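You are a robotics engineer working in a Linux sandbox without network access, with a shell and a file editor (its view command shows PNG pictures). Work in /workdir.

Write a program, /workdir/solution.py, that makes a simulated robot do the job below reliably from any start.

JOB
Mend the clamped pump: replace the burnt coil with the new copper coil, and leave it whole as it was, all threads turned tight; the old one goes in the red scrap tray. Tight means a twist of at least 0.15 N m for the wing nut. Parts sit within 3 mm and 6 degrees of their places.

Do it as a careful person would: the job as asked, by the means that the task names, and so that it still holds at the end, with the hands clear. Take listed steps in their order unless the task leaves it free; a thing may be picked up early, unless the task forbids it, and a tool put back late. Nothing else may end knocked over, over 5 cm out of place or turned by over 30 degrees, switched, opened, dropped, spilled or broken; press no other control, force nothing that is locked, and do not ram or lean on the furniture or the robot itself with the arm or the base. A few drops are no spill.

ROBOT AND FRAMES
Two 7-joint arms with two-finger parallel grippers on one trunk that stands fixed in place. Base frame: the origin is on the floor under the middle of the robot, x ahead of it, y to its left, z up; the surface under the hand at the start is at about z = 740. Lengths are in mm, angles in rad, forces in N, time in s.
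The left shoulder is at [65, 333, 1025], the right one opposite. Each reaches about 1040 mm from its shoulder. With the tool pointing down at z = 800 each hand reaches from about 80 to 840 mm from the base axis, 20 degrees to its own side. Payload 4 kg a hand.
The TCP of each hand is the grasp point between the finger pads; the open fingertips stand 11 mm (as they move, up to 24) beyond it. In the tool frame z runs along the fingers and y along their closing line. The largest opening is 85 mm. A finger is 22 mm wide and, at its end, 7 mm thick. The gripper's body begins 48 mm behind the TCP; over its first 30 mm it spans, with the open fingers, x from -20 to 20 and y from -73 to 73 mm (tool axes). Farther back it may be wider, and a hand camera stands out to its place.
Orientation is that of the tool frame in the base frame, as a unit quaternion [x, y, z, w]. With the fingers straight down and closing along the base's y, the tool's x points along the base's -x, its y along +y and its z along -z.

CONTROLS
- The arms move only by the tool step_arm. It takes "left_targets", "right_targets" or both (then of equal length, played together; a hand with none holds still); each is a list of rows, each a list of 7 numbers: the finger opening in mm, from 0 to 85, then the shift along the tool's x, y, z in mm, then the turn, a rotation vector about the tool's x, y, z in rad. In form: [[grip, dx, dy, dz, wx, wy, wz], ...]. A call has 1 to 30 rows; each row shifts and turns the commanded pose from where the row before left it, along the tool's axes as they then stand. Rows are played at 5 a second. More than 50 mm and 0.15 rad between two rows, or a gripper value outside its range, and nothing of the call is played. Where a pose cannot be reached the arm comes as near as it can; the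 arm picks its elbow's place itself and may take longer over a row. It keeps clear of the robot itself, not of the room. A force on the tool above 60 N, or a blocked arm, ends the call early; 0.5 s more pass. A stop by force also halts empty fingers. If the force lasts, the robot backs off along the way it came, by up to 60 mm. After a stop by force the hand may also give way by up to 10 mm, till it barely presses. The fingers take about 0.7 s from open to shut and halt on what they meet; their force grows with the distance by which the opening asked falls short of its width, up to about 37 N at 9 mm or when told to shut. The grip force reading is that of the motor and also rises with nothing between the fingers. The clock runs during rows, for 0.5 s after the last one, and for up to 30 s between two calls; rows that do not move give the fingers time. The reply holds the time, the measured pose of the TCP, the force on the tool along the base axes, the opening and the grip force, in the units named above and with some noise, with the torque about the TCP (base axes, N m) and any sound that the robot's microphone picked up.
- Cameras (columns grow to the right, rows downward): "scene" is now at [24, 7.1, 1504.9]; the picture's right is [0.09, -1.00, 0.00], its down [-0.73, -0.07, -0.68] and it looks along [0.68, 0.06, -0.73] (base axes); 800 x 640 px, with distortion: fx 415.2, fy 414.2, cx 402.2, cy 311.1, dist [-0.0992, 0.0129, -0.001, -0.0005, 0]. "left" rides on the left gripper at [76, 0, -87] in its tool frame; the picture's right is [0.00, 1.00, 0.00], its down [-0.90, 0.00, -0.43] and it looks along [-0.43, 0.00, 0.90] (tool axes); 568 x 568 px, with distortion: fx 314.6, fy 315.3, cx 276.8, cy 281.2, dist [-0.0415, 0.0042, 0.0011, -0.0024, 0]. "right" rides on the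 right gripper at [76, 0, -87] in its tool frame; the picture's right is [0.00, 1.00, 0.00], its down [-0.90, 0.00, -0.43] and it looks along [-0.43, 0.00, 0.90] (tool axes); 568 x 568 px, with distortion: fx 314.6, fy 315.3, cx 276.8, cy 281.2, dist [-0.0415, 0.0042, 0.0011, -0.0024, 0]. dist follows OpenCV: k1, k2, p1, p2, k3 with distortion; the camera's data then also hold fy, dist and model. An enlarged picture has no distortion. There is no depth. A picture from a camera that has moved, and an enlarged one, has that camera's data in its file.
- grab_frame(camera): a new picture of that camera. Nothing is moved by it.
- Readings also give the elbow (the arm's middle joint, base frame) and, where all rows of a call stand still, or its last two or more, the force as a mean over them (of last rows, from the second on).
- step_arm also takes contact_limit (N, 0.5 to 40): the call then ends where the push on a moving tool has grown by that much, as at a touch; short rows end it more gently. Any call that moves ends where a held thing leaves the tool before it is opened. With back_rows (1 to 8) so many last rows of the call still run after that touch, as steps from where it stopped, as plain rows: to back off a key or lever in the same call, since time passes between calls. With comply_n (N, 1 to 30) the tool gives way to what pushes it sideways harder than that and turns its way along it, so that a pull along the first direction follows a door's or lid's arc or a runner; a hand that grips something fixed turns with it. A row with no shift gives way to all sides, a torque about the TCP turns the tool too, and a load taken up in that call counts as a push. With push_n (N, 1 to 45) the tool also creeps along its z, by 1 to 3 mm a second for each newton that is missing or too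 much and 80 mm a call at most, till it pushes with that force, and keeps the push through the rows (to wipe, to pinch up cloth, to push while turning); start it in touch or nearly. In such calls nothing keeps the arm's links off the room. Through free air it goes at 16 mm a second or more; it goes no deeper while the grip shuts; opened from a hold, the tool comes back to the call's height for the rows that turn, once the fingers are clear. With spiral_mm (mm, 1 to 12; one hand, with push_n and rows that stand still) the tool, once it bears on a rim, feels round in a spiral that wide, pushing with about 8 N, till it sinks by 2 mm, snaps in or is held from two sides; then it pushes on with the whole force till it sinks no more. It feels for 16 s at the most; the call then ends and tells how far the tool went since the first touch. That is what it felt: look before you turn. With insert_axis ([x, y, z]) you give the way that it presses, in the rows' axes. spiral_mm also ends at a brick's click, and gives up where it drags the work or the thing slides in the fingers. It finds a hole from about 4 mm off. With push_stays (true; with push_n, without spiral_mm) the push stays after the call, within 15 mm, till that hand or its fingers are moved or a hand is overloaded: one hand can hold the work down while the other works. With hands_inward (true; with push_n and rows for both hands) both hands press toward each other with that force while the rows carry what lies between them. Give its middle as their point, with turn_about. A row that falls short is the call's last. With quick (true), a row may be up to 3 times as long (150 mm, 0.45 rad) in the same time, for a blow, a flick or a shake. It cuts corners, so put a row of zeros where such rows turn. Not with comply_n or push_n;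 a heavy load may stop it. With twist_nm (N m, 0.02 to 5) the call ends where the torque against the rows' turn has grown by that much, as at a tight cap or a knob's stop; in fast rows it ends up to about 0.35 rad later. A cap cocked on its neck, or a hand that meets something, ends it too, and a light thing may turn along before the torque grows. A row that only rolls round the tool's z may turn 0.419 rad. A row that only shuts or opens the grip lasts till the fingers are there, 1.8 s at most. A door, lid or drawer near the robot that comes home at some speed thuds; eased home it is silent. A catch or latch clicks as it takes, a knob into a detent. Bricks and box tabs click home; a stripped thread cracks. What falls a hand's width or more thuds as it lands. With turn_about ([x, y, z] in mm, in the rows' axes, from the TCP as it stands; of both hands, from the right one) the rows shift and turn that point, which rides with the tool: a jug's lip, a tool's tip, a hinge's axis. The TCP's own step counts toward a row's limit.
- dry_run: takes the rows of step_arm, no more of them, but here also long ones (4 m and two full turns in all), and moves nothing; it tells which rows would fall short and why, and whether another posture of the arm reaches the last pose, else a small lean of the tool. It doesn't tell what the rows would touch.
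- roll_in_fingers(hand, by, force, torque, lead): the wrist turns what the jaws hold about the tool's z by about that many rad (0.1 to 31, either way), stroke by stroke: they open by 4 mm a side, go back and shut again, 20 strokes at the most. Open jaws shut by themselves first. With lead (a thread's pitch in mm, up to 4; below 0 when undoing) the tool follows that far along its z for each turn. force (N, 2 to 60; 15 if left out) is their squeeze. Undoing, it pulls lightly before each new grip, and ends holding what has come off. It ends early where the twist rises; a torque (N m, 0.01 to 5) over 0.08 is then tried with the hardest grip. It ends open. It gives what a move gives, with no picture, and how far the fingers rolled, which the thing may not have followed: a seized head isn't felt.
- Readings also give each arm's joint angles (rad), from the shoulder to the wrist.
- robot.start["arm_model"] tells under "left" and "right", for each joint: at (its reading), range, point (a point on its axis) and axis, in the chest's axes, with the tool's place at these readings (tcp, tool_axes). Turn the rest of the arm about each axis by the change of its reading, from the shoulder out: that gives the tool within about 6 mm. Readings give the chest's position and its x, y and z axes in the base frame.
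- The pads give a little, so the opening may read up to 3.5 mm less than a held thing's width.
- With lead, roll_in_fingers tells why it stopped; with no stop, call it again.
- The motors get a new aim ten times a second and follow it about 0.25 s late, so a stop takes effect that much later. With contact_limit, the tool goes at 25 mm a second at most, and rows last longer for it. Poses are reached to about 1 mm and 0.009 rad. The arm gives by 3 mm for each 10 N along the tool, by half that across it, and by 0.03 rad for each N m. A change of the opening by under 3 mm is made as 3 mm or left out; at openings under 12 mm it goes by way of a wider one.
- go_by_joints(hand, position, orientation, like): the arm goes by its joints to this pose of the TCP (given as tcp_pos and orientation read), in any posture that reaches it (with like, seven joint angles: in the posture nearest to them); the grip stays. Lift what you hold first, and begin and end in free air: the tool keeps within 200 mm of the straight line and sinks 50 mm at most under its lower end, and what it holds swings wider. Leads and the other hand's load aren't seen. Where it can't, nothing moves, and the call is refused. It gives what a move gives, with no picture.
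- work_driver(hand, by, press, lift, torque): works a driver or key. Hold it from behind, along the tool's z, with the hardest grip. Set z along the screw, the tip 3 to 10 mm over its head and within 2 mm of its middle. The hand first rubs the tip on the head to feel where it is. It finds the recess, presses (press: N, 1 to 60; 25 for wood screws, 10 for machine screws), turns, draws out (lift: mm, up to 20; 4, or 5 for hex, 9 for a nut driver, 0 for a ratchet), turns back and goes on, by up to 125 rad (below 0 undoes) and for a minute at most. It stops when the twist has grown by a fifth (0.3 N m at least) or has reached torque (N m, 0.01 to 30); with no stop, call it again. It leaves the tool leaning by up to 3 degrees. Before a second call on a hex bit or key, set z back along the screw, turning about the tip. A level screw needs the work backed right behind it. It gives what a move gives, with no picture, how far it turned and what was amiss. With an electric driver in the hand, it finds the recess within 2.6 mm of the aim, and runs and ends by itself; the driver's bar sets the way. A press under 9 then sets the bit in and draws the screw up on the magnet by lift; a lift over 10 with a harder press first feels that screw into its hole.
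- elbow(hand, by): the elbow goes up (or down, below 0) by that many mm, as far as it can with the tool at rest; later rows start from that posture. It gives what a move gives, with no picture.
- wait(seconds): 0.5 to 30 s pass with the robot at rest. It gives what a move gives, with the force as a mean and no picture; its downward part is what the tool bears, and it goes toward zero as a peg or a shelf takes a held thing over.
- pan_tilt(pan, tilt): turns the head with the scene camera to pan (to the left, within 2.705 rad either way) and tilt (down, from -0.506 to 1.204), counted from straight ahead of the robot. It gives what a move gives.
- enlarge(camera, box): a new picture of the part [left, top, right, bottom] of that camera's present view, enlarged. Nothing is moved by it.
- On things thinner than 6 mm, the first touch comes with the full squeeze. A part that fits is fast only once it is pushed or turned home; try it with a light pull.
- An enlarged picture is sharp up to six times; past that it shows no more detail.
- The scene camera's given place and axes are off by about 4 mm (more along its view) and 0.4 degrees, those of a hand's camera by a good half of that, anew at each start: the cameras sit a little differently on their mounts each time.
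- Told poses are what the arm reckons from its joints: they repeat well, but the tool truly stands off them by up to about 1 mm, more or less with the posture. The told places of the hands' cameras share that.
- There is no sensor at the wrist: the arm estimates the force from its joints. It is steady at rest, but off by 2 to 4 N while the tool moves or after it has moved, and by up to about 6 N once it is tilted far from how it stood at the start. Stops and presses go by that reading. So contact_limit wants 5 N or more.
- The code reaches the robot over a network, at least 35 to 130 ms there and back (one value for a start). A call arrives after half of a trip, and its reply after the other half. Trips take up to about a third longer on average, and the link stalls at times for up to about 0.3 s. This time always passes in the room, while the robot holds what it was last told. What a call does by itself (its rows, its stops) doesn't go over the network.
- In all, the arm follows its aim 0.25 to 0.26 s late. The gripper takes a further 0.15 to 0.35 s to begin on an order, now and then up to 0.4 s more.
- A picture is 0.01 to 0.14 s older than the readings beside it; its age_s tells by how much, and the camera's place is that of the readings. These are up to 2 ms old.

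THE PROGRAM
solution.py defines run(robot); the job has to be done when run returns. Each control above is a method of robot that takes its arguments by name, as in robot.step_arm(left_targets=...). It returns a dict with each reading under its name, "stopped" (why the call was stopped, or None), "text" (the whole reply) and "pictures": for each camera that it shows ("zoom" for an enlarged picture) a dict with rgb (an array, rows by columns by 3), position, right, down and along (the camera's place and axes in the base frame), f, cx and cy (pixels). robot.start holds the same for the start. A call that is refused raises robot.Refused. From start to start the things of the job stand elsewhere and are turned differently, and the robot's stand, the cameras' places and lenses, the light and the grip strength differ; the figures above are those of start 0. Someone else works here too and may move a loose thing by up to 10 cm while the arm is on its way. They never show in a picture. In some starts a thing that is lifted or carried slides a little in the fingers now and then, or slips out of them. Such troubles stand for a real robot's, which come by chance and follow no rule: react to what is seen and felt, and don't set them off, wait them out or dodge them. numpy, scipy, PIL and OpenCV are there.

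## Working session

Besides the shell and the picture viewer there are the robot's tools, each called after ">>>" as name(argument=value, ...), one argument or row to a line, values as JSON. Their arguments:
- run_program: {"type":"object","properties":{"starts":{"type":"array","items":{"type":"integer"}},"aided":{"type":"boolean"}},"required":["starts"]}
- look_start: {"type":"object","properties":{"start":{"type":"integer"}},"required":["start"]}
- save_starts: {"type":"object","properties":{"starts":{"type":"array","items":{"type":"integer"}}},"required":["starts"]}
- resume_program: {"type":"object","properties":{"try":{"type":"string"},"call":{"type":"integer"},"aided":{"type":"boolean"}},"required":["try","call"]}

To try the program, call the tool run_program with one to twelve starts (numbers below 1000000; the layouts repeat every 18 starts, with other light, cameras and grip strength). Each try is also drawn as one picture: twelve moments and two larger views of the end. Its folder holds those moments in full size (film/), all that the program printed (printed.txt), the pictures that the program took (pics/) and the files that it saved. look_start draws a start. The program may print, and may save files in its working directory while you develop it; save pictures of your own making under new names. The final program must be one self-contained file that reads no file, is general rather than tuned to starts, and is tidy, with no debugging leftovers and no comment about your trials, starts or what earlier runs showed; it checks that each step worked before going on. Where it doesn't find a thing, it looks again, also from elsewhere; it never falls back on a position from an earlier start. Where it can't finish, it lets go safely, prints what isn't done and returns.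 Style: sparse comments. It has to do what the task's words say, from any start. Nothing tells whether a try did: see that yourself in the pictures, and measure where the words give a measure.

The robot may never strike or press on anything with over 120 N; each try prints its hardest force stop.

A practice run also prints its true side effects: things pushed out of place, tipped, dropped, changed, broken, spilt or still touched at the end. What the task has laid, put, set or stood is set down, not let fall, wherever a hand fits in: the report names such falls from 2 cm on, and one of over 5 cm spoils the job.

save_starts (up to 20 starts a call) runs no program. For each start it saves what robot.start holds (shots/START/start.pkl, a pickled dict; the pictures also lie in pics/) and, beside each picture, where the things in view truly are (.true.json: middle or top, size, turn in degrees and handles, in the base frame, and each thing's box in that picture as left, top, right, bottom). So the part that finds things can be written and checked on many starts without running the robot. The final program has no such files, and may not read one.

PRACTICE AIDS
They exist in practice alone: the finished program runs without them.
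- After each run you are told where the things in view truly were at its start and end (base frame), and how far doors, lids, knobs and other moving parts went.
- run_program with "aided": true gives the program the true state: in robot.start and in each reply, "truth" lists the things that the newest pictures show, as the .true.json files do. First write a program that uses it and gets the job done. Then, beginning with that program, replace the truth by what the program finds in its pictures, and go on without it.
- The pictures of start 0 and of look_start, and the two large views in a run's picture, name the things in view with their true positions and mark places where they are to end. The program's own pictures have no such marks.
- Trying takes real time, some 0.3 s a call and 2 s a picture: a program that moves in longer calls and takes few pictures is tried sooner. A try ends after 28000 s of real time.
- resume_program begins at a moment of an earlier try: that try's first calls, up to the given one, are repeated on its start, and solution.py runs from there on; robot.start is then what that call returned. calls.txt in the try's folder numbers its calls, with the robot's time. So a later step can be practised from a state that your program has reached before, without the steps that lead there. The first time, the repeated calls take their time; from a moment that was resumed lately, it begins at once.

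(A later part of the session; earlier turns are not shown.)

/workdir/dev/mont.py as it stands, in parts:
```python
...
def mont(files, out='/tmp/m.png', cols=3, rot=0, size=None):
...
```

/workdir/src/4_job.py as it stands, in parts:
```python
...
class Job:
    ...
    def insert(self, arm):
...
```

View /workdir/runs/040_start80/film.png

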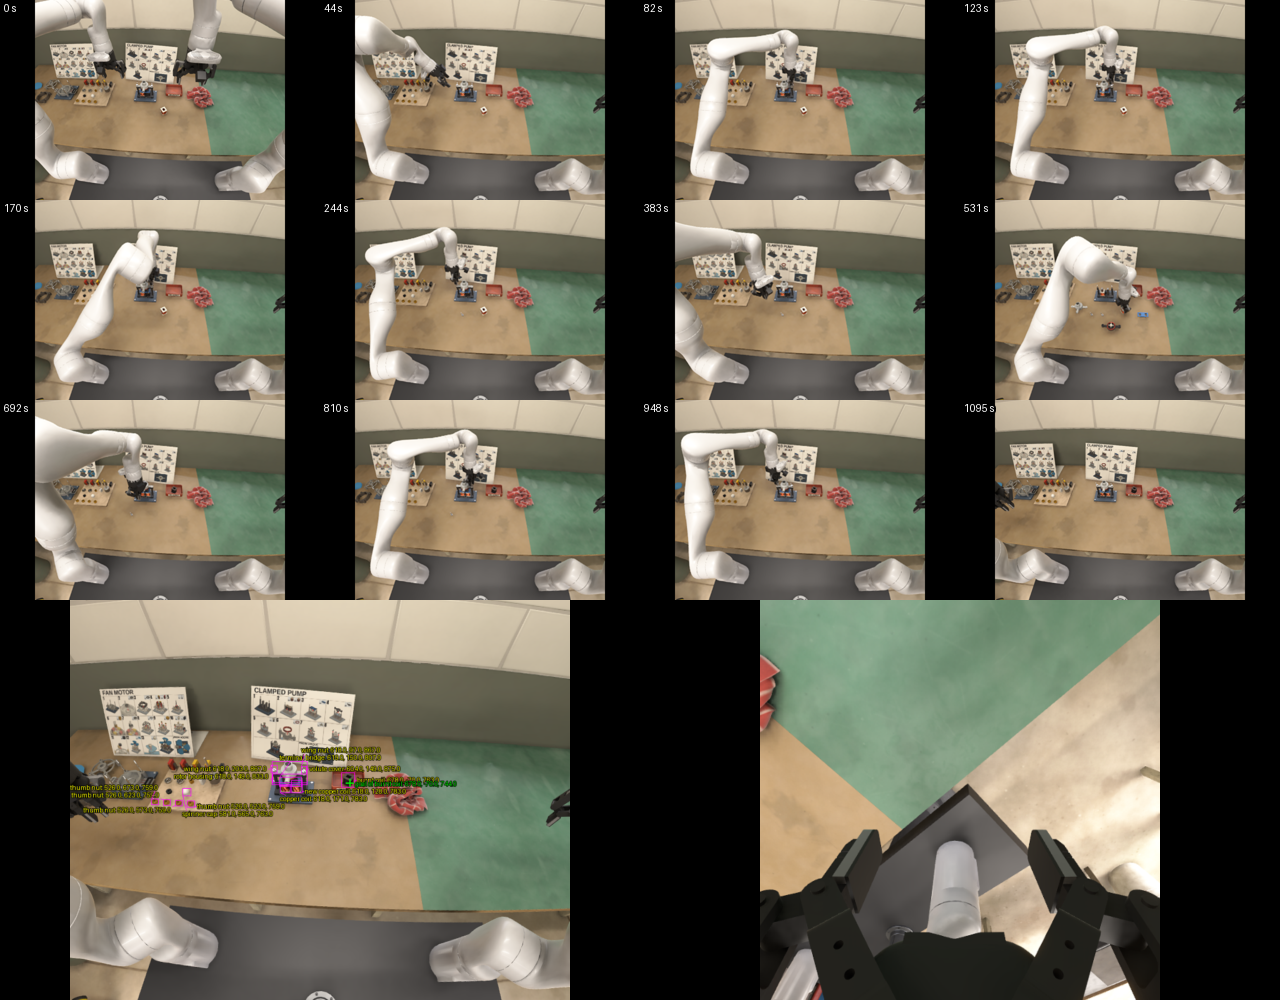

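View /workdir/runs/040_start74/film.png

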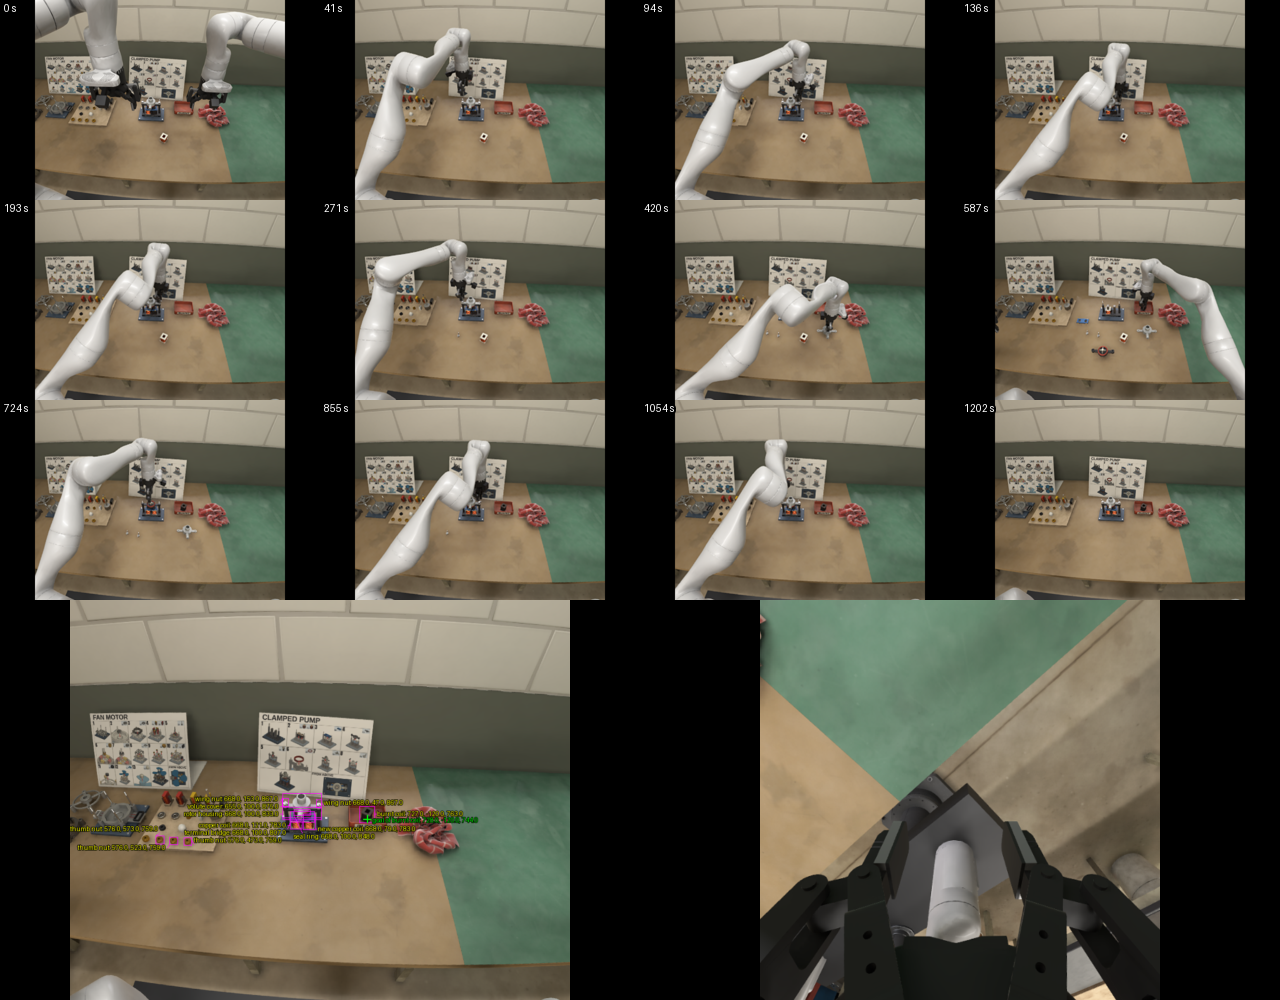

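```bash
cd /workdir && ls runs/040_start80 runs/040_start80/film && ls runs/040_start80/pics | wc -l && cat dev/mont.py && cp -r src /tmp/src_040
```

```text
runs/040_start80:
calls.txt
film
film.png
pics
printed.txt
solution.py

runs/040_start80/film:
00_0s.png
01_44s.png
02_82s.png
03_123s.png
04_170s.png
05_244s.png
06_383s.png
07_531s.png
08_692s.png
09_810s.png
10_948s.png
11_1095s.png
146
import sys
from PIL import Image, ImageDraw
def mont(files, out='/tmp/m.png', cols=3, rot=0, size=None):
    ims=[Image.open(f).convert('RGB').rotate(rot,expand=True) for f in files]
    if size: ims=[i.resize((size,int(size*i.height/i.width)),Image.LANCZOS) for i in ims]
    w=max(i.width for i in ims);h=max(i.height for i in ims)
    W=Image.new('RGB',(w*min(cols,len(ims)),h*((len(ims)+cols-1)//cols)))
    for k,i in enumerate(ims):
        ImageDraw.Draw(i).text((3,3),'/'.join(files[k].split('/')[-2:]),fill=(255,255,0))
        W.paste(i,((k%cols)*w,(k//cols)*h))
    W.save(out)
if __name__=='__main__':
    import argparse
    a=argparse.ArgumentParser();a.add_argument('f',nargs='+');a.add_argument('-o',default='/tmp/m.png');a.add_argument('-c',type=int,default=3);a.add_argument('-r',type=int,default=0);a.add_argument('-s',type=int,default=None)
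    a=a.parse_args();mont(a.f,a.o,a.c,a.r,a.s)
```

```bash
cd /workdir && ls runs/040_start80/pics | tail -12; python3 - <<'E'
import glob,sys
sys.path.insert(0,'dev')
from mont import mont
fs=[]
for s in range(72,84):
    p=sorted(glob.glob(f'runs/040_start{s}/pics/*zoom*.png'))
    fs.append(p[-2])
print(fs)
mont(fs,'/tmp/m.png',4,0,380)
E
```

```text
482_zoom.json
482_zoom.png
483_zoom.json
483_zoom.png
596_zoom.json
596_zoom.png
607_zoom.json
607_zoom.png
618_zoom.json
618_zoom.png
619_zoom.json
619_zoom.png
['runs/040_start72/pics/615_zoom.png', 'runs/040_start73/pics/635_zoom.png', 'runs/040_start74/pics/662_zoom.png', 'runs/040_start75/pics/645_zoom.png', 'runs/040_start76/pics/610_zoom.png', 'runs/040_start77/pics/634_zoom.png', 'runs/040_start78/pics/622_zoom.png', 'runs/040_start79/pics/653_zoom.png', 'runs/040_start80/pics/618_zoom.png', 'runs/040_start81/pics/621_zoom.png', 'runs/040_start82/pics/648_zoom.png', 'runs/040_start83/pics/613_zoom.png']
```

View /tmp/m.png

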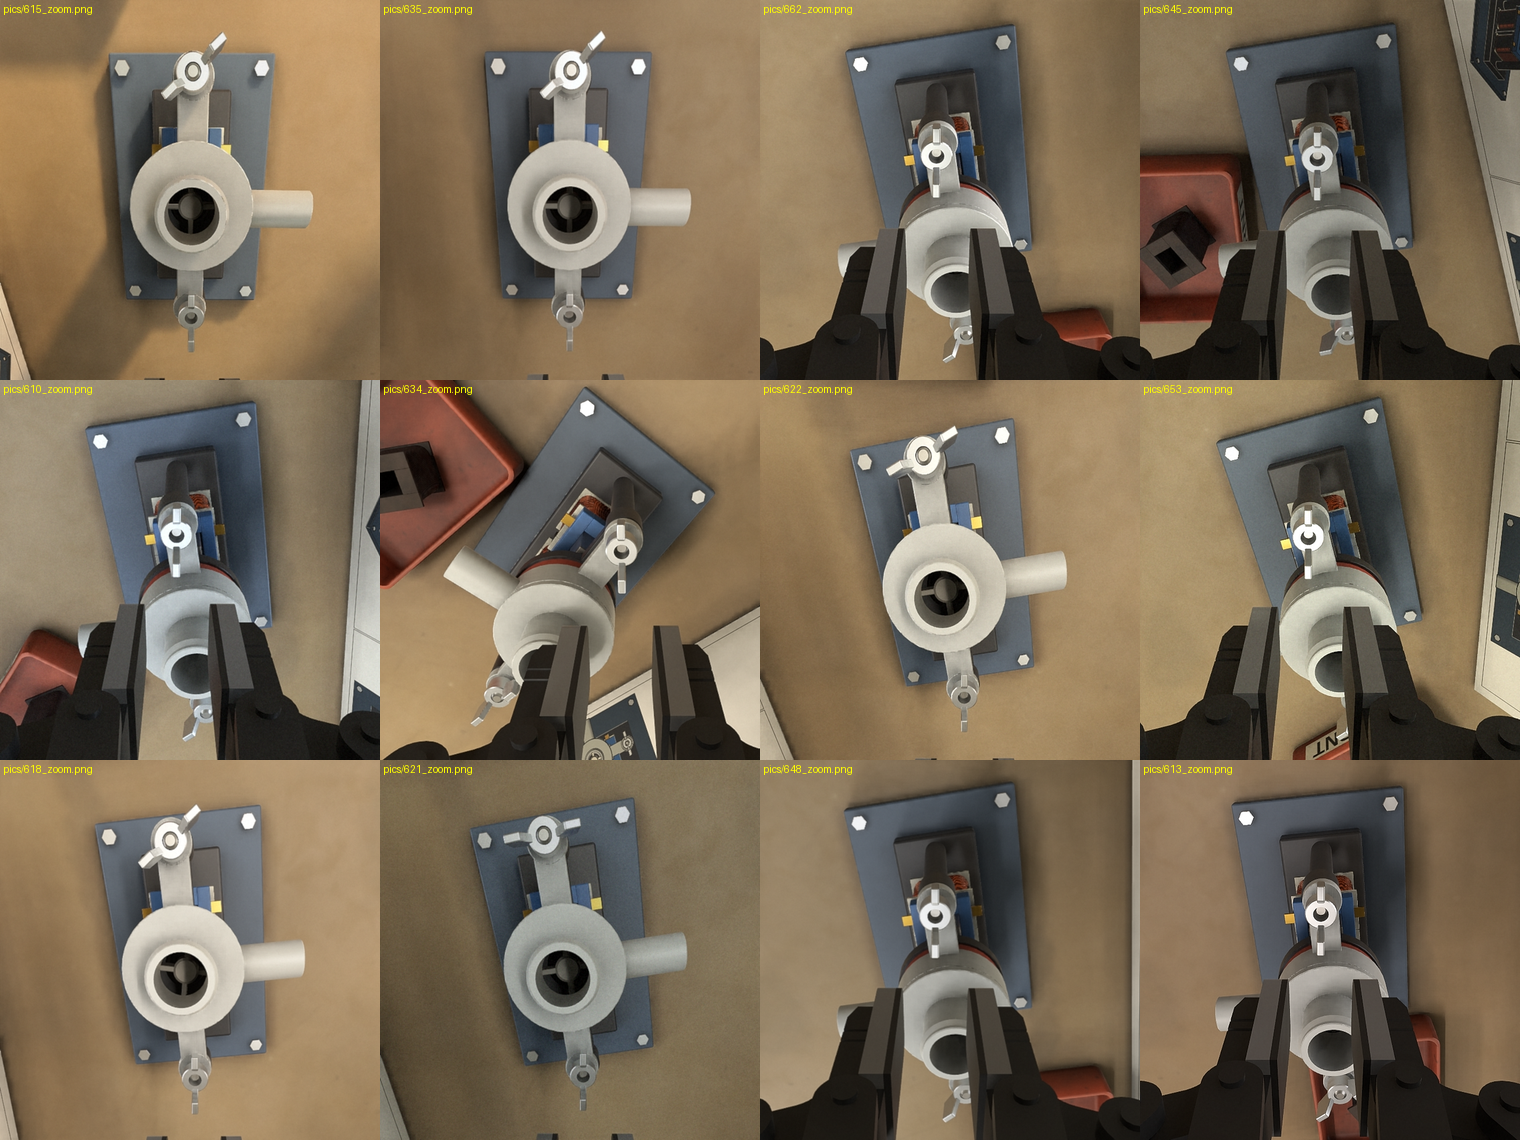

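>>> run_program(
  starts=[1001,84,85,86,87,88,89,123457,234568,345679,456790,567901],
)

```text
start 1001: the program ran to its end; ended at 1162 s after 699 calls; force stops 0; side effects: none; picture: runs/041_start1001/film.png
truly, at the start (base frame, mm): copper coil middle [618.0, 171.0, 783.0], turned -90.0 degrees; new copper coil middle [481.0, -155.0, 759.0], turned -32.0 degrees; terminal bridge middle [618.0, 150.0, 807.0], turned -90.0 degrees; rotor housing middle [618.0, 150.0, 833.0], turned -90.0 degrees; seal ring middle [618.0, 150.0, 848.0], turned -90.0 degrees; volute cover middle [604.0, 150.0, 875.0], turned -90.0 degrees; wing nut middle [618.0, 203.0, 867.0], turned -90.0 degrees; wing nut middle [618.0, 97.0, 867.0], turned -90.0 degrees; burnt coil middle [618.0, 129.0, 783.0], turned -90.0 degrees; red scrap tray top [643.0, -6.0, 744.0], turned 91.0 degrees
truly, at the end (base frame, mm): copper coil middle [618.0, 171.0, 783.0], turned -90.0 degrees; new copper coil middle [618.0, 129.0, 783.0], turned -90.0 degrees; terminal bridge middle [617.0, 149.0, 807.0], turned -90.0 degrees; rotor housing middle [617.0, 150.0, 833.0], turned -90.0 degrees; seal ring middle [618.0, 150.0, 848.0], turned -90.0 degrees; volute cover middle [604.0, 151.0, 875.0], turned -91.0 degrees; wing nut middle [618.0, 203.0, 867.0], turned 118.0 degrees; wing nut middle [618.0, 97.0, 867.0], turned -57.0 degrees; burnt coil middle [644.0, -6.0, 763.0], turned 151.0 degrees; red scrap tray top [643.0, -6.0, 744.0], turned 91.0 degrees; thumb nut middle [526.0, 523.0, 759.0], turned -90.0 degrees; thumb nut middle [526.0, 573.0, 759.0], turned -90.0 degrees; thumb nut middle [526.0, 623.0, 759.0], turned -90.0 degrees; thumb nut middle [526.0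, 673.0, 759.0], turned -90.0 degrees; spinner cap middle [581.0, 565.0, 763.0], turned -90.0 degrees
Trying again: the left wing nut slipped out of the fingers.
The right wing nut is tight at 0.50 N m.
The left wing nut is tight at 0.62 N m.

start 84: the program ran to its end; ended at 1173 s after 658 calls; force stops 0; side effects: none; picture: runs/041_start84/film.png
truly, at the start (base frame, mm): copper coil middle [668.0, 21.0, 783.0], turned -90.0 degrees; new copper coil middle [518.0, 50.0, 759.0], turned 31.0 degrees; terminal bridge middle [668.0, 0.0, 807.0], turned -90.0 degrees; rotor housing middle [668.0, 0.0, 833.0], turned -90.0 degrees; seal ring middle [668.0, 0.0, 848.0], turned -90.0 degrees; volute cover middle [654.0, 0.0, 875.0], turned -90.0 degrees; wing nut middle [668.0, 53.0, 867.0], turned -90.0 degrees; wing nut middle [668.0, -53.0, 867.0], turned -90.0 degrees; burnt coil middle [668.0, -21.0, 783.0], turned -90.0 degrees; red scrap tray top [728.0, -220.0, 744.0], turned -90.0 degrees; thumb nut middle [576.0, 373.0, 759.0], turned -90.0 degrees; rotor middle [688.0, 310.0, 824.0], turned -90.0 degrees; thumb nut middle [576.0, 423.0, 759.0], turned -90.0 degrees
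truly, at the end (base frame, mm): copper coil middle [668.0, 21.0, 783.0], turned -90.0 degrees; new copper coil middle [668.0, -21.0, 783.0], turned 90.0 degrees; terminal bridge middle [668.0, -1.0, 807.0], turned -90.0 degrees; rotor housing middle [668.0, 1.0, 833.0], turned -90.0 degrees; seal ring middle [667.0, 1.0, 848.0], turned -90.0 degrees; volute cover middle [654.0, 0.0, 875.0], turned -91.0 degrees; wing nut middle [668.0, 53.0, 867.0], turned -58.0 degrees; wing nut middle [668.0, -53.0, 867.0], turned -9.0 degrees; burnt coil middle [727.0, -220.0, 763.0], turned -90.0 degrees; red scrap tray top [728.0, -220.0, 744.0], turned -90.0 degrees; thumb nut middle [576.0, 523.0, 759.0], turned -90.0 degrees; thumb nut middle [576.0, 473.0, 759.0], turned -90.0 degrees
The right wing nut is tight at 0.69 N m.
The left wing nut is tight at 0.63 N m.

start 85: the program ran to its end; ended at 1138 s after 671 calls; force stops 0; side effects: none; picture: runs/041_start85/film.png
truly, at the start (base frame, mm): copper coil middle [618.0, 71.0, 783.0], turned -90.0 degrees; new copper coil middle [496.0, -211.0, 759.0], turned 74.0 degrees; terminal bridge middle [618.0, 50.0, 807.0], turned -90.0 degrees; rotor housing middle [618.0, 50.0, 833.0], turned -90.0 degrees; seal ring middle [618.0, 50.0, 848.0], turned -90.0 degrees; volute cover middle [604.0, 50.0, 875.0], turned -90.0 degrees; wing nut middle [618.0, 103.0, 867.0], turned -90.0 degrees; wing nut middle [618.0, -3.0, 867.0], turned -90.0 degrees; burnt coil middle [618.0, 29.0, 783.0], turned -90.0 degrees; red scrap tray top [683.0, -106.0, 744.0], turned -75.0 degrees; thumb nut middle [526.0, 423.0, 759.0], turned -90.0 degrees; rotor middle [638.0, 360.0, 824.0], turned -90.0 degrees
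truly, at the end (base frame, mm): copper coil middle [618.0, 71.0, 783.0], turned -90.0 degrees; new copper coil middle [618.0, 29.0, 783.0], turned 90.0 degrees; terminal bridge middle [618.0, 49.0, 807.0], turned -89.0 degrees; rotor housing middle [618.0, 50.0, 833.0], turned -90.0 degrees; seal ring middle [618.0, 50.0, 848.0], turned -91.0 degrees; volute cover middle [604.0, 51.0, 875.0], turned -90.0 degrees; wing nut middle [618.0, 103.0, 867.0], turned -55.0 degrees; wing nut middle [618.0, -3.0, 867.0], turned 116.0 degrees; burnt coil middle [683.0, -106.0, 763.0], turned 105.0 degrees; red scrap tray top [683.0, -106.0, 744.0], turned -75.0 degrees; thumb nut middle [526.0, 523.0, 759.0], turned -90.0 degrees; thumb nut middle [526.0, 473.0, 759.0], turned -90.0 degrees; thumb nut middle [526.0, 573.0, 759.0], turned -90.0 degrees; thumb nut middle [526.0, 423.0, 759.0], turned -90.0 degrees; spinner cap middle [581.0, 465.0, 763.0], turned -90.0 degrees; drive collar middle [581.0, 540.0, 757.0], turned -90.0 degrees
The right wing nut is tight at 0.68 N m.
The left wing nut is tight at 0.57 N m.

start 86: the program ran to its end; ended at 1114 s after 670 calls; force stops 0; side effects: none; picture: runs/041_start86/film.png
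truly, at the start (base frame, mm): copper coil middle [668.0, 121.0, 783.0], turned -90.0 degrees; new copper coil middle [552.0, 54.0, 759.0], turned -162.0 degrees; terminal bridge middle [668.0, 100.0, 807.0], turned -90.0 degrees; rotor housing middle [668.0, 100.0, 833.0], turned -90.0 degrees; seal ring middle [668.0, 100.0, 848.0], turned -90.0 degrees; volute cover middle [654.0, 100.0, 875.0], turned -90.0 degrees; wing nut middle [668.0, 153.0, 867.0], turned -90.0 degrees; wing nut middle [668.0, 47.0, 867.0], turned -90.0 degrees; burnt coil middle [668.0, 79.0, 783.0], turned -90.0 degrees; red scrap tray top [627.0, -134.0, 744.0], turned -115.0 degrees; red scrap tray middle [627.0, -134.0, 757.0], turned -115.0 degrees
truly, at the end (base frame, mm): copper coil middle [668.0, 121.0, 783.0], turned -90.0 degrees; new copper coil middle [668.0, 78.0, 783.0], turned 90.0 degrees; terminal bridge middle [668.0, 99.0, 807.0], turned -90.0 degrees; rotor housing middle [668.0, 99.0, 833.0], turned -90.0 degrees; seal ring middle [669.0, 99.0, 848.0], turned -90.0 degrees; volute cover middle [654.0, 99.0, 875.0], turned -90.0 degrees; wing nut middle [668.0, 153.0, 867.0], turned -50.0 degrees; wing nut middle [668.0, 47.0, 867.0], turned -58.0 degrees; burnt coil middle [627.0, -134.0, 763.0], turned 5.0 degrees; red scrap tray top [627.0, -134.0, 744.0], turned -115.0 degrees; thumb nut middle [576.0, 523.0, 759.0], turned -90.0 degrees; thumb nut middle [576.0, 473.0, 759.0], turned -90.0 degrees; thumb nut middle [576.0, 573.0, 759.0], turned -90.0 degrees
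Trying again: the fingers missed the right wing nut.
The right wing nut is tight at 0.43 N m.
The left wing nut is tight at 0.51 N m.

start 87: the program ran to its end; ended at 1170 s after 677 calls; force stops 0; side effects: none; picture: runs/041_start87/film.png
truly, at the start (base frame, mm): copper coil middle [618.0, 71.0, 783.0], turned -90.0 degrees; new copper coil middle [608.0, -240.0, 759.0], turned -86.0 degrees; terminal bridge middle [618.0, 50.0, 807.0], turned -90.0 degrees; rotor housing middle [618.0, 50.0, 833.0], turned -90.0 degrees; seal ring middle [618.0, 50.0, 848.0], turned -90.0 degrees; volute cover middle [604.0, 50.0, 875.0], turned -90.0 degrees; wing nut middle [618.0, 103.0, 867.0], turned -90.0 degrees; wing nut middle [618.0, -3.0, 867.0], turned -90.0 degrees; burnt coil middle [618.0, 29.0, 783.0], turned -90.0 degrees; red scrap tray top [488.0, 14.0, 744.0], turned 114.0 degrees; red scrap tray middle [488.0, 14.0, 757.0], turned 114.0 degrees; rotor middle [638.0, 360.0, 824.0], turned -90.0 degrees; thumb nut middle [526.0, 423.0, 759.0], turned -90.0 degrees; shop towel middle [618.0, -377.0, 759.0], its own corners [[591.0, -344.0, 741.0], [561.0, -473.0, 743.0], [695.0, -423.0, 741.0], [605.0, -274.0, 741.0]], 18% lying open; thumb nut middle [526.0, 473.0, 759.0], turned -90.0 degrees
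truly, at the end (base frame, mm): copper coil middle [618.0, 71.0, 783.0], turned -90.0 degrees; new copper coil middle [618.0, 29.0, 783.0], turned -90.0 degrees; terminal bridge middle [619.0, 49.0, 807.0], turned -90.0 degrees; rotor housing middle [619.0, 49.0, 833.0], turned -90.0 degrees; seal ring middle [619.0, 49.0, 848.0], turned -90.0 degrees; volute cover middle [604.0, 49.0, 875.0], turned -90.0 degrees; wing nut middle [618.0, 103.0, 867.0], turned -77.0 degrees; wing nut middle [618.0, -3.0, 867.0], turned 115.0 degrees; burnt coil middle [487.0, 13.0, 763.0], turned 175.0 degrees; red scrap tray top [488.0, 14.0, 744.0], turned 114.0 degrees; thumb nut middle [526.0, 523.0, 759.0], turned -90.0 degrees; thumb nut middle [526.0, 473.0, 759.0], turned -90.0 degrees; thumb nut middle [526.0, 573.0, 759.0], turned -90.0 degrees; thumb nut middle [526.0, 423.0, 759.0], turned -90.0 degrees; spinner cap middle [581.0, 465.0, 763.0], turned -90.0 degrees; drive collar middle [581.0, 540.0, 757.0], turned -90.0 degrees
The right wing nut is tight at 0.49 N m.
The left wing nut is tight at 0.88 N m.

start 88: the program ran to its end; ended at 1144 s after 663 calls; force stops 0; side effects: none; picture: runs/041_start88/film.png
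truly, at the start (base frame, mm): copper coil middle [718.0, 271.0, 783.0], turned -90.0 degrees; new copper coil middle [755.0, 398.0, 759.0], turned -29.0 degrees; terminal bridge middle [718.0, 250.0, 807.0], turned -90.0 degrees; rotor housing middle [718.0, 250.0, 833.0], turned -90.0 degrees; seal ring middle [718.0, 250.0, 848.0], turned -90.0 degrees; volute cover middle [704.0, 250.0, 875.0], turned -90.0 degrees; wing nut middle [718.0, 303.0, 867.0], turned -90.0 degrees; wing nut middle [718.0, 197.0, 867.0], turned -90.0 degrees; burnt coil middle [718.0, 229.0, 783.0], turned -90.0 degrees; red scrap tray top [726.0, 51.0, 744.0], turned -19.0 degrees
truly, at the end (base frame, mm): copper coil middle [718.0, 271.0, 783.0], turned -90.0 degrees; new copper coil middle [718.0, 229.0, 783.0], turned 90.0 degrees; terminal bridge middle [718.0, 249.0, 807.0], turned -90.0 degrees; rotor housing middle [718.0, 249.0, 833.0], turned -90.0 degrees; seal ring middle [718.0, 250.0, 848.0], turned -91.0 degrees; volute cover middle [704.0, 250.0, 875.0], turned -91.0 degrees; wing nut middle [718.0, 303.0, 867.0], turned -37.0 degrees; wing nut middle [718.0, 197.0, 867.0], turned -46.0 degrees; burnt coil middle [726.0, 50.0, 763.0], turned 71.0 degrees; red scrap tray top [726.0, 51.0, 744.0], turned -19.0 degrees
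Trying again: the terminal bridge slipped out of the fingers.
Trying again: the cover slipped out of the fingers.
The right wing nut is tight at 0.57 N m.
The left wing nut is tight at 0.57 N m.

start 89: the program ran to its end; ended at 1052 s after 651 calls; force stops 0; side effects: none; picture: runs/041_start89/film.png
truly, at the start (base frame, mm): copper coil middle [618.0, 71.0, 783.0], turned -90.0 degrees; new copper coil middle [475.0, 110.0, 759.0], turned 66.0 degrees; terminal bridge middle [618.0, 50.0, 807.0], turned -90.0 degrees; rotor housing middle [618.0, 50.0, 833.0], turned -90.0 degrees; seal ring middle [618.0, 50.0, 848.0], turned -90.0 degrees; volute cover middle [604.0, 50.0, 875.0], turned -90.0 degrees; wing nut middle [618.0, 103.0, 867.0], turned -90.0 degrees; wing nut middle [618.0, -3.0, 867.0], turned -90.0 degrees; burnt coil middle [618.0, 29.0, 783.0], turned -90.0 degrees; red scrap tray top [672.0, -111.0, 744.0], turned 120.0 degrees; rotor middle [638.0, 360.0, 824.0], turned -90.0 degrees; thumb nut middle [526.0, 423.0, 759.0], turned -90.0 degrees; thumb nut middle [526.0, 473.0, 759.0], turned -90.0 degrees; link plug middle [638.0, 415.0, 766.0], turned -90.0 degrees; spinner cap middle [581.0, 465.0, 763.0], turned -90.0 degrees
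truly, at the end (base frame, mm): copper coil middle [618.0, 71.0, 783.0], turned -90.0 degrees; new copper coil middle [618.0, 29.0, 783.0], turned 90.0 degrees; terminal bridge middle [618.0, 50.0, 807.0], turned -90.0 degrees; rotor housing middle [618.0, 49.0, 833.0], turned -90.0 degrees; seal ring middle [618.0, 49.0, 848.0], turned -90.0 degrees; volute cover middle [605.0, 50.0, 875.0], turned -90.0 degrees; wing nut middle [618.0, 103.0, 867.0], turned -55.0 degrees; wing nut middle [618.0, -3.0, 867.0], turned -64.0 degrees; burnt coil middle [672.0, -111.0, 763.0], turned -60.0 degrees; red scrap tray top [672.0, -111.0, 744.0], turned 120.0 degrees; thumb nut middle [526.0, 523.0, 759.0], turned -90.0 degrees; thumb nut middle [526.0, 473.0, 759.0], turned -90.0 degrees; thumb nut middle [526.0, 573.0, 759.0], turned -90.0 degrees; thumb nut middle [526.0, 423.0, 759.0], turned -90.0 degrees; spinner cap middle [581.0, 465.0, 763.0], turned -90.0 degrees; drive collar middle [581.0, 540.0, 757.0], turned -90.0 degrees
The right wing nut is tight at 0.59 N m.
The left wing nut is tight at 0.53 N m.

start 123457: the program ran to its end; ended at 1177 s after 680 calls; force stops 0; side effects: none; picture: runs/041_start123457/film.png
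truly, at the start (base frame, mm): copper coil middle [618.0, 71.0, 783.0], turned -90.0 degrees; new copper coil middle [496.0, -211.0, 759.0], turned 74.0 degrees; terminal bridge middle [618.0, 50.0, 807.0], turned -90.0 degrees; rotor housing middle [618.0, 50.0, 833.0], turned -90.0 degrees; seal ring middle [618.0, 50.0, 848.0], turned -90.0 degrees; volute cover middle [604.0, 50.0, 875.0], turned -90.0 degrees; wing nut middle [618.0, 103.0, 867.0], turned -90.0 degrees; wing nut middle [618.0, -3.0, 867.0], turned -90.0 degrees; burnt coil middle [618.0, 29.0, 783.0], turned -90.0 degrees; red scrap tray top [683.0, -106.0, 744.0], turned -75.0 degrees; rotor middle [638.0, 360.0, 824.0], turned -90.0 degrees; thumb nut middle [526.0, 423.0, 759.0], turned -90.0 degrees
truly, at the end (base frame, mm): copper coil middle [618.0, 71.0, 783.0], turned -90.0 degrees; new copper coil middle [618.0, 29.0, 783.0], turned -90.0 degrees; terminal bridge middle [619.0, 50.0, 807.0], turned -90.0 degrees; rotor housing middle [618.0, 50.0, 833.0], turned -90.0 degrees; seal ring middle [618.0, 50.0, 848.0], turned -90.0 degrees; volute cover middle [605.0, 50.0, 875.0], turned -90.0 degrees; wing nut middle [618.0, 103.0, 867.0], turned -55.0 degrees; wing nut middle [618.0, -3.0, 867.0], turned 104.0 degrees; burnt coil middle [683.0, -107.0, 763.0], turned -165.0 degrees; red scrap tray top [683.0, -106.0, 744.0], turned -75.0 degrees; thumb nut middle [526.0, 523.0, 759.0], turned -90.0 degrees; thumb nut middle [526.0, 473.0, 759.0], turned -90.0 degrees; thumb nut middle [526.0, 573.0, 759.0], turned -90.0 degrees; thumb nut middle [526.0, 423.0, 759.0], turned -90.0 degrees; spinner cap middle [581.0, 465.0, 763.0], turned -90.0 degrees
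The right wing nut is tight at 0.74 N m.
The left wing nut is tight at 0.53 N m.

start 234568: the program ran to its end; ended at 1146 s after 682 calls; force stops 0; side effects: none; picture: runs/041_start234568/film.png
truly, at the start (base frame, mm): copper coil middle [668.0, 121.0, 783.0], turned -90.0 degrees; new copper coil middle [527.0, 126.0, 759.0], turned -168.0 degrees; terminal bridge middle [668.0, 100.0, 807.0], turned -90.0 degrees; rotor housing middle [668.0, 100.0, 833.0], turned -90.0 degrees; seal ring middle [668.0, 100.0, 848.0], turned -90.0 degrees; volute cover middle [654.0, 100.0, 875.0], turned -90.0 degrees; wing nut middle [668.0, 153.0, 867.0], turned -90.0 degrees; wing nut middle [668.0, 47.0, 867.0], turned -90.0 degrees; burnt coil middle [668.0, 79.0, 783.0], turned -90.0 degrees; red scrap tray top [728.0, -120.0, 744.0], turned -90.0 degrees
truly, at the end (base frame, mm): copper coil middle [668.0, 121.0, 783.0], turned -90.0 degrees; new copper coil middle [668.0, 79.0, 783.0], turned 90.0 degrees; terminal bridge middle [667.0, 99.0, 807.0], turned -90.0 degrees; rotor housing middle [668.0, 99.0, 833.0], turned -90.0 degrees; seal ring middle [668.0, 99.0, 848.0], turned -90.0 degrees; volute cover middle [654.0, 100.0, 875.0], turned -91.0 degrees; wing nut middle [668.0, 153.0, 867.0], turned -51.0 degrees; wing nut middle [668.0, 47.0, 867.0], turned -59.0 degrees; burnt coil middle [728.0, -121.0, 763.0], turned -90.0 degrees; red scrap tray top [728.0, -120.0, 744.0], turned -90.0 degrees; thumb nut middle [576.0, 523.0, 759.0], turned -90.0 degrees; thumb nut middle [576.0, 473.0, 759.0], turned -90.0 degrees; thumb nut middle [576.0, 573.0, 759.0], turned -90.0 degrees
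Trying again: the burnt coil slipped out of the fingers.
The right wing nut is tight at 0.55 N m.
The left wing nut is tight at 0.47 N m.

start 345679: the program ran to its end; ended at 1035 s after 643 calls; force stops 0; side effects: none; picture: runs/041_start345679/film.png
truly, at the start (base frame, mm): copper coil middle [618.0, 71.0, 783.0], turned -90.0 degrees; new copper coil middle [593.0, 218.0, 759.0], turned -4.0 degrees; terminal bridge middle [618.0, 50.0, 807.0], turned -90.0 degrees; rotor housing middle [618.0, 50.0, 833.0], turned -90.0 degrees; seal ring middle [618.0, 50.0, 848.0], turned -90.0 degrees; volute cover middle [604.0, 50.0, 875.0], turned -90.0 degrees; wing nut middle [618.0, 103.0, 867.0], turned -90.0 degrees; wing nut middle [618.0, -3.0, 867.0], turned -90.0 degrees; burnt coil middle [618.0, 29.0, 783.0], turned -90.0 degrees; red scrap tray top [611.0, -171.0, 744.0], turned -157.0 degrees; rotor middle [638.0, 360.0, 824.0], turned -90.0 degrees; thumb nut middle [526.0, 423.0, 759.0], turned -90.0 degrees; thumb nut middle [526.0, 473.0, 759.0], turned -90.0 degrees
truly, at the end (base frame, mm): copper coil middle [618.0, 71.0, 783.0], turned -90.0 degrees; new copper coil middle [618.0, 28.0, 783.0], turned -90.0 degrees; terminal bridge middle [618.0, 49.0, 807.0], turned -90.0 degrees; rotor housing middle [618.0, 50.0, 833.0], turned -90.0 degrees; seal ring middle [618.0, 49.0, 848.0], turned -91.0 degrees; volute cover middle [604.0, 50.0, 875.0], turned -90.0 degrees; wing nut middle [618.0, 103.0, 867.0], turned -57.0 degrees; wing nut middle [618.0, -3.0, 867.0], turned -65.0 degrees; burnt coil middle [613.0, -172.0, 763.0], turned -37.0 degrees; red scrap tray top [611.0, -171.0, 744.0], turned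 -157.0 degrees; thumb nut middle [526.0, 523.0, 759.0], turned -90.0 degrees; thumb nut middle [526.0, 473.0, 759.0], turned -90.0 degrees; thumb nut middle [526.0, 573.0, 759.0], turned -90.0 degrees; thumb nut middle [526.0, 423.0, 759.0], turned -90.0 degrees; spinner cap middle [581.0, 465.0, 763.0], turned -90.0 degrees; drive collar middle [581.0, 540.0, 757.0], turned -90.0 degrees
The right wing nut is tight at 0.52 N m.
The left wing nut is tight at 0.54 N m.

start 456790: the program ran to its end; ended at 1049 s after 646 calls; force stops 0; side effects: none; picture: runs/041_start456790/film.png
truly, at the start (base frame, mm): copper coil middle [668.0, 121.0, 783.0], turned -90.0 degrees; new copper coil middle [571.0, 229.0, 759.0], turned 112.0 degrees; terminal bridge middle [668.0, 100.0, 807.0], turned -90.0 degrees; rotor housing middle [668.0, 100.0, 833.0], turned -90.0 degrees; seal ring middle [668.0, 100.0, 848.0], turned -90.0 degrees; volute cover middle [654.0, 100.0, 875.0], turned -90.0 degrees; wing nut middle [668.0, 153.0, 867.0], turned -90.0 degrees; wing nut middle [668.0, 47.0, 867.0], turned -90.0 degrees; burnt coil middle [668.0, 79.0, 783.0], turned -90.0 degrees; red scrap tray top [531.0, -41.0, 744.0], turned 48.0 degrees; red scrap tray middle [531.0, -41.0, 757.0], turned 48.0 degrees; thumb nut middle [576.0, 473.0, 759.0], turned -90.0 degrees; rotor middle [688.0, 410.0, 824.0], turned -90.0 degrees; thumb nut middle [576.0, 523.0, 759.0], turned -90.0 degrees; spinner cap middle [631.0, 515.0, 763.0], turned -90.0 degrees; link plug middle [688.0, 465.0, 766.0], turned -90.0 degrees
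truly, at the end (base frame, mm): copper coil middle [668.0, 121.0, 783.0], turned -90.0 degrees; new copper coil middle [668.0, 79.0, 783.0], turned 90.0 degrees; terminal bridge middle [667.0, 99.0, 807.0], turned -90.0 degrees; rotor housing middle [668.0, 101.0, 833.0], turned -90.0 degrees; seal ring middle [668.0, 101.0, 848.0], turned -91.0 degrees; volute cover middle [654.0, 101.0, 875.0], turned -91.0 degrees; wing nut middle [668.0, 153.0, 867.0], turned -64.0 degrees; wing nut middle [668.0, 47.0, 867.0], turned -58.0 degrees; burnt coil middle [532.0, -42.0, 763.0], turned -72.0 degrees; red scrap tray top [531.0, -41.0, 744.0], turned 48.0 degrees; thumb nut middle [576.0, 523.0, 759.0], turned -90.0 degrees; thumb nut middle [576.0, 473.0, 759.0], turned -90.0 degrees; thumb nut middle [576.0, 573.0, 759.0], turned -90.0 degrees
The right wing nut is tight at 0.54 N m.
The left wing nut is tight at 0.58 N m.

start 567901: the program ran to its end; ended at 1084 s after 685 calls; force stops 0; side effects: none; picture: runs/041_start567901/film.png
truly, at the start (base frame, mm): copper coil middle [668.0, 221.0, 783.0], turned -90.0 degrees; new copper coil middle [742.0, 215.0, 759.0], turned -90.0 degrees; terminal bridge middle [668.0, 200.0, 807.0], turned -90.0 degrees; rotor housing middle [668.0, 200.0, 833.0], turned -90.0 degrees; seal ring middle [668.0, 200.0, 848.0], turned -90.0 degrees; volute cover middle [654.0, 200.0, 875.0], turned -90.0 degrees; wing nut middle [668.0, 253.0, 867.0], turned -90.0 degrees; wing nut middle [668.0, 147.0, 867.0], turned -90.0 degrees; burnt coil middle [668.0, 179.0, 783.0], turned -90.0 degrees; red scrap tray top [621.0, -23.0, 744.0], turned 93.0 degrees; red scrap tray middle [621.0, -23.0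, 757.0], turned 93.0 degrees; shop towel middle [668.0, -227.0, 759.0], its own corners [[641.0, -194.0, 741.0], [611.0, -323.0, 743.0], [745.0, -273.0, 741.0], [655.0, -124.0, 741.0]], 18% lying open
truly, at the end (base frame, mm): copper coil middle [668.0, 221.0, 783.0], turned -90.0 degrees; new copper coil middle [668.0, 179.0, 783.0], turned -90.0 degrees; terminal bridge middle [668.0, 199.0, 807.0], turned -90.0 degrees; rotor housing middle [668.0, 200.0, 833.0], turned -90.0 degrees; seal ring middle [668.0, 200.0, 848.0], turned -90.0 degrees; volute cover middle [654.0, 199.0, 875.0], turned -90.0 degrees; wing nut middle [668.0, 253.0, 867.0], turned -41.0 degrees; wing nut middle [668.0, 147.0, 867.0], turned 130.0 degrees; burnt coil middle [620.0, -23.0, 763.0], turned 63.0 degrees; red scrap tray top [621.0, -23.0, 744.0], turned 93.0 degrees; thumb nut middle [576.0, 573.0, 759.0], turned -90.0 degrees
Trying again: the fingers missed the right wing nut.
The right wing nut is tight at 0.52 N m.
The left wing nut is tight at 0.59 N m.
```

```bash
cd /workdir && for r in 041_start86 041_start567901 040_start82 041_start88 040_start72 041_start234568; do echo == $r; cat runs/$r/printed.txt; done; head -5 runs/041_start86/calls.txt | cut -c1-250; grep -n -i -E "thud|slip|left the|leaves" runs/04[01]_start*/calls.txt | cut -c1-260 | head -30
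```

```text
== 041_start86
Trying again: the fingers missed the right wing nut.
The right wing nut is tight at 0.43 N m.
The left wing nut is tight at 0.51 N m.
== 041_start567901
Trying again: the fingers missed the right wing nut.
The right wing nut is tight at 0.52 N m.
The left wing nut is tight at 0.59 N m.
== 040_start82
Trying again: the fingers missed the cover.
The right wing nut is tight at 0.49 N m.
The left wing nut is tight at 0.50 N m.
== 041_start88
Trying again: the terminal bridge slipped out of the fingers.
Trying again: the cover slipped out of the fingers.
The right wing nut is tight at 0.57 N m.
The left wing nut is tight at 0.57 N m.
== 040_start72
Trying again: the terminal bridge slipped out of the fingers.
The right wing nut is tight at 0.39 N m.
The left wing nut is tight at 0.46 N m.
== 041_start234568
Trying again: the burnt coil slipped out of the fingers.
The right wing nut is tight at 0.55 N m.
The left wing nut is tight at 0.47 N m.
1 8.8 s go_by_joints
2 16.8 s go_by_joints
3 16.9 s enlarge
4 17.1 s enlarge
5 18.7 s enlarge
```

```bash
cd /workdir && cat src/3_arm.py
```

```text
# -------------------------------------------------------------------- arms

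UPPER_ARM, FOREARM, WRIST, REACH = 420.8, 314.3, 309.5, 730.0
HAND_CAMERA = frame((76, 0, -87), np.c_[Y, (-0.902, 0, -0.431), (-0.431, 0, 0.902)])
STILL = [np.zeros(6)]


class Failure(Exception):
    """The job can't go on."""


class Mishap(Exception):
    """A step went wrong in a way that another attempt may mend."""


class Arm:
    def __init__(self, robot, side):
        self.robot, self.side, self.sign = robot, side, 1 if side == 'left' else -1
        base = robot.start['arm_model'][side]['point'][0]
        self.shoulder = np.array(robot.start['chest position']) + [base[0], base[1], 0]
        self.camera, self.level = Camera(robot, side), None
        self.opening, self.load, self.resting = 85.0, None, False
        self.read(robot.start)

    def read(self, reply):
        axes = Rotation.from_quat(reply[self.side + '_orientation']).as_matrix()
        self.pose = frame(reply[self.side + '_tcp_pos'], axes)
        self.camera.pose = self.pose @ HAND_CAMERA
        self.width, self.moment = reply[self.side + '_grip_width'], np.array(reply[self.side + '_moment'])
        self.joints = np.array(reply[self.side + '_joint angles'])
        if self.load:
            self.load.pose = self.pose @ self.load.in_hand
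            if self.width < 0.5 * self.load.grip.width:
                part, self.load = self.load, None
                part.place = None
                raise Mishap(f'the {part.name} slipped out of the fingers')

    def body(self):
        return hand_shape(round(min(self.width, 85)), False), self.pose

    def wrist(self, pose):
        return pose[:3, 3] - WRIST * pose[:3, 2] - self.shoulder

    def bearing(self, pose):
        return np.arctan2(*self.wrist(pose)[1::-1])

    def posture(self, pose):
        """The joint angles for a pose with the elbow up, or None where there are none."""
        wrist, bearing, tool = self.wrist(pose), self.bearing(pose), pose[:3, 2]
        span = norm(wrist)
        if not 290 < span < REACH:
            return None
        bend = np.arccos((span ** 2 - UPPER_ARM ** 2 - FOREARM ** 2) / (2 * UPPER_ARM * FOREARM))
        lift = np.arccos(wrist[2] / span) - np.arctan2(FOREARM * np.sin(bend), UPPER_ARM + FOREARM * np.cos(bend))
        ahead, hinge = np.array([[np.cos(bearing), np.sin(bearing), 0], [-np.sin(bearing), np.cos(bearing), 0]])
        forearm = ahead * np.sin(lift + bend) + Z * np.cos(lift + bend)
        pivot = unit(np.cross(forearm, tool))
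        swivel, nod = angle_about(forearm, hinge, pivot), np.arccos(forearm @ tool)
        roll = angle_about(tool, pivot, -pose[:3, 1])
        if abs(swivel) > 1.7 or not 0.3 < nod < 1.97 or abs(roll) > 2.85:
            return None
        return np.array([-self.sign * bearing, lift, 0, bend, self.sign * swivel, nod, self.sign * roll])

    def within_reach(self, pose):
        """The pose, drawn level toward the shoulder as far as it has to be."""
        wrist = self.wrist(pose)
        excess = norm(wrist[:2]) - np.sqrt(max((REACH - 2) ** 2 - wrist[2] ** 2, 0))
        return frame(-max(excess, 0) * unit(wrist * [1, 1, 0])) @ pose

    def toward(self, pose, vector):
        """The pose shifted by as much of the vector as stays within reach."""
        for share in np.linspace(1, 0, 41):
            if norm(self.wrist(pose) + share * vector) < REACH:
                break
        return frame(share * vector) @ pose

    def play(self, rows, **options):
        """Play rows of shifts and turns; tells why they were cut short, if they were."""
        for i in range(0, len(rows), 30):
            targets = [[float(v) for v in (self.opening, *row)] for row in rows[i:i + 30]]
            reply = self.robot.step_arm(**{self.side + '_targets': targets}, **options)
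            self.read(reply)
            if reply['stopped']:
                return reply['stopped']
        return None

    def rows_to(self, target, step):
        """A straight way to a pose, turning round the way that the wrist allows."""
        axes, shift = self.pose[:3, :3], target[:3, 3] - self.pose[:3, 3]
        normal = np.cross(axes[:, 2], target[:3, 2])
        swing = unit(normal) * np.arctan2(norm(normal), axes[:, 2] @ target[:3, 2])
        roll = angle_about(target[:3, 2], turn(swing) @ axes[:, 0], target[:3, 0])
        joints = self.posture(target)
        if joints is not None:
            wanted = self.sign * (joints[6] - self.joints[6]) + self.bearing(self.pose) - self.bearing(target)
            roll = wanted + wrap(roll - wanted)
        count = int(max(1, np.ceil(norm(shift) / step), np.ceil((norm(swing) + abs(roll)) / 0.145)))
        way = [turn(swing * t) @ axes @ turn(Z * roll * t) for t in np.linspace(0, 1, count + 1)]
        return [np.r_[a.T @ shift / count, rotvec(a.T @ b)] for a, b in zip(way, way[1:])]

    def rows_by(self, vector, step):
        count = int(max(1, np.ceil(norm(vector) / step)))
        return [np.r_[vector @ self.pose[:3, :3] / count, 0, 0, 0]] * count

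    @staticmethod
    def rows_round(angle, step=0.4):
        count = int(max(1, np.ceil(abs(angle) / step)))
        return [np.r_[0, 0, 0, 0, 0, angle / count]] * count

    def error(self, target):
        """How far the tool is from a pose, counting a turn by what it does to a held part."""
        return norm(target[:3, 3] - self.pose[:3, 3]) + 30 * norm(rotvec(inv(self.pose) @ target))

    def move(self, target, step=40.0, **options):
        self.resting = False
        if self.play(self.rows_to(target, step), **options):
            raise Mishap(f'the {self.side} hand met something on its way')

    def settle(self, target, tolerance=0.7, **options):
        for _ in range(4):
            if self.error(target) > tolerance:
                self.move(target, 10.0, **options)
        if self.error(target) > 5:
            raise Mishap(f'the {self.side} hand fell short of its aim')

    def open_to(self, opening):
        if opening != self.opening:
            self.opening, self.load = opening, None
            self.play(STILL)

    def back_off(self):
        self.move(self.toward(self.pose, -70 * self.pose[:3, 2]), 15.0)

    def jump(self, target):
        """Go by the joints, high in free air, so that the elbow ends up; by rows where no such way is found."""
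        target = self.within_reach(target)
        joints, self.resting = self.posture(target), False
        try:
            self.read(self.robot.go_by_joints(
                hand=self.side, position=target[:3, 3].tolist(), like=None if joints is None else joints.tolist(),
                orientation=Rotation.from_matrix(target[:3, :3]).as_quat().tolist()))
        except self.robot.Refused:
            self.move(target)

    def facing(self, point, roll):
        """The upright tool pose at a point with the wrist rolled so far from its middle."""
        return frame(point, downward(self.bearing(frame(point, downward(0))) + PI - roll))
```

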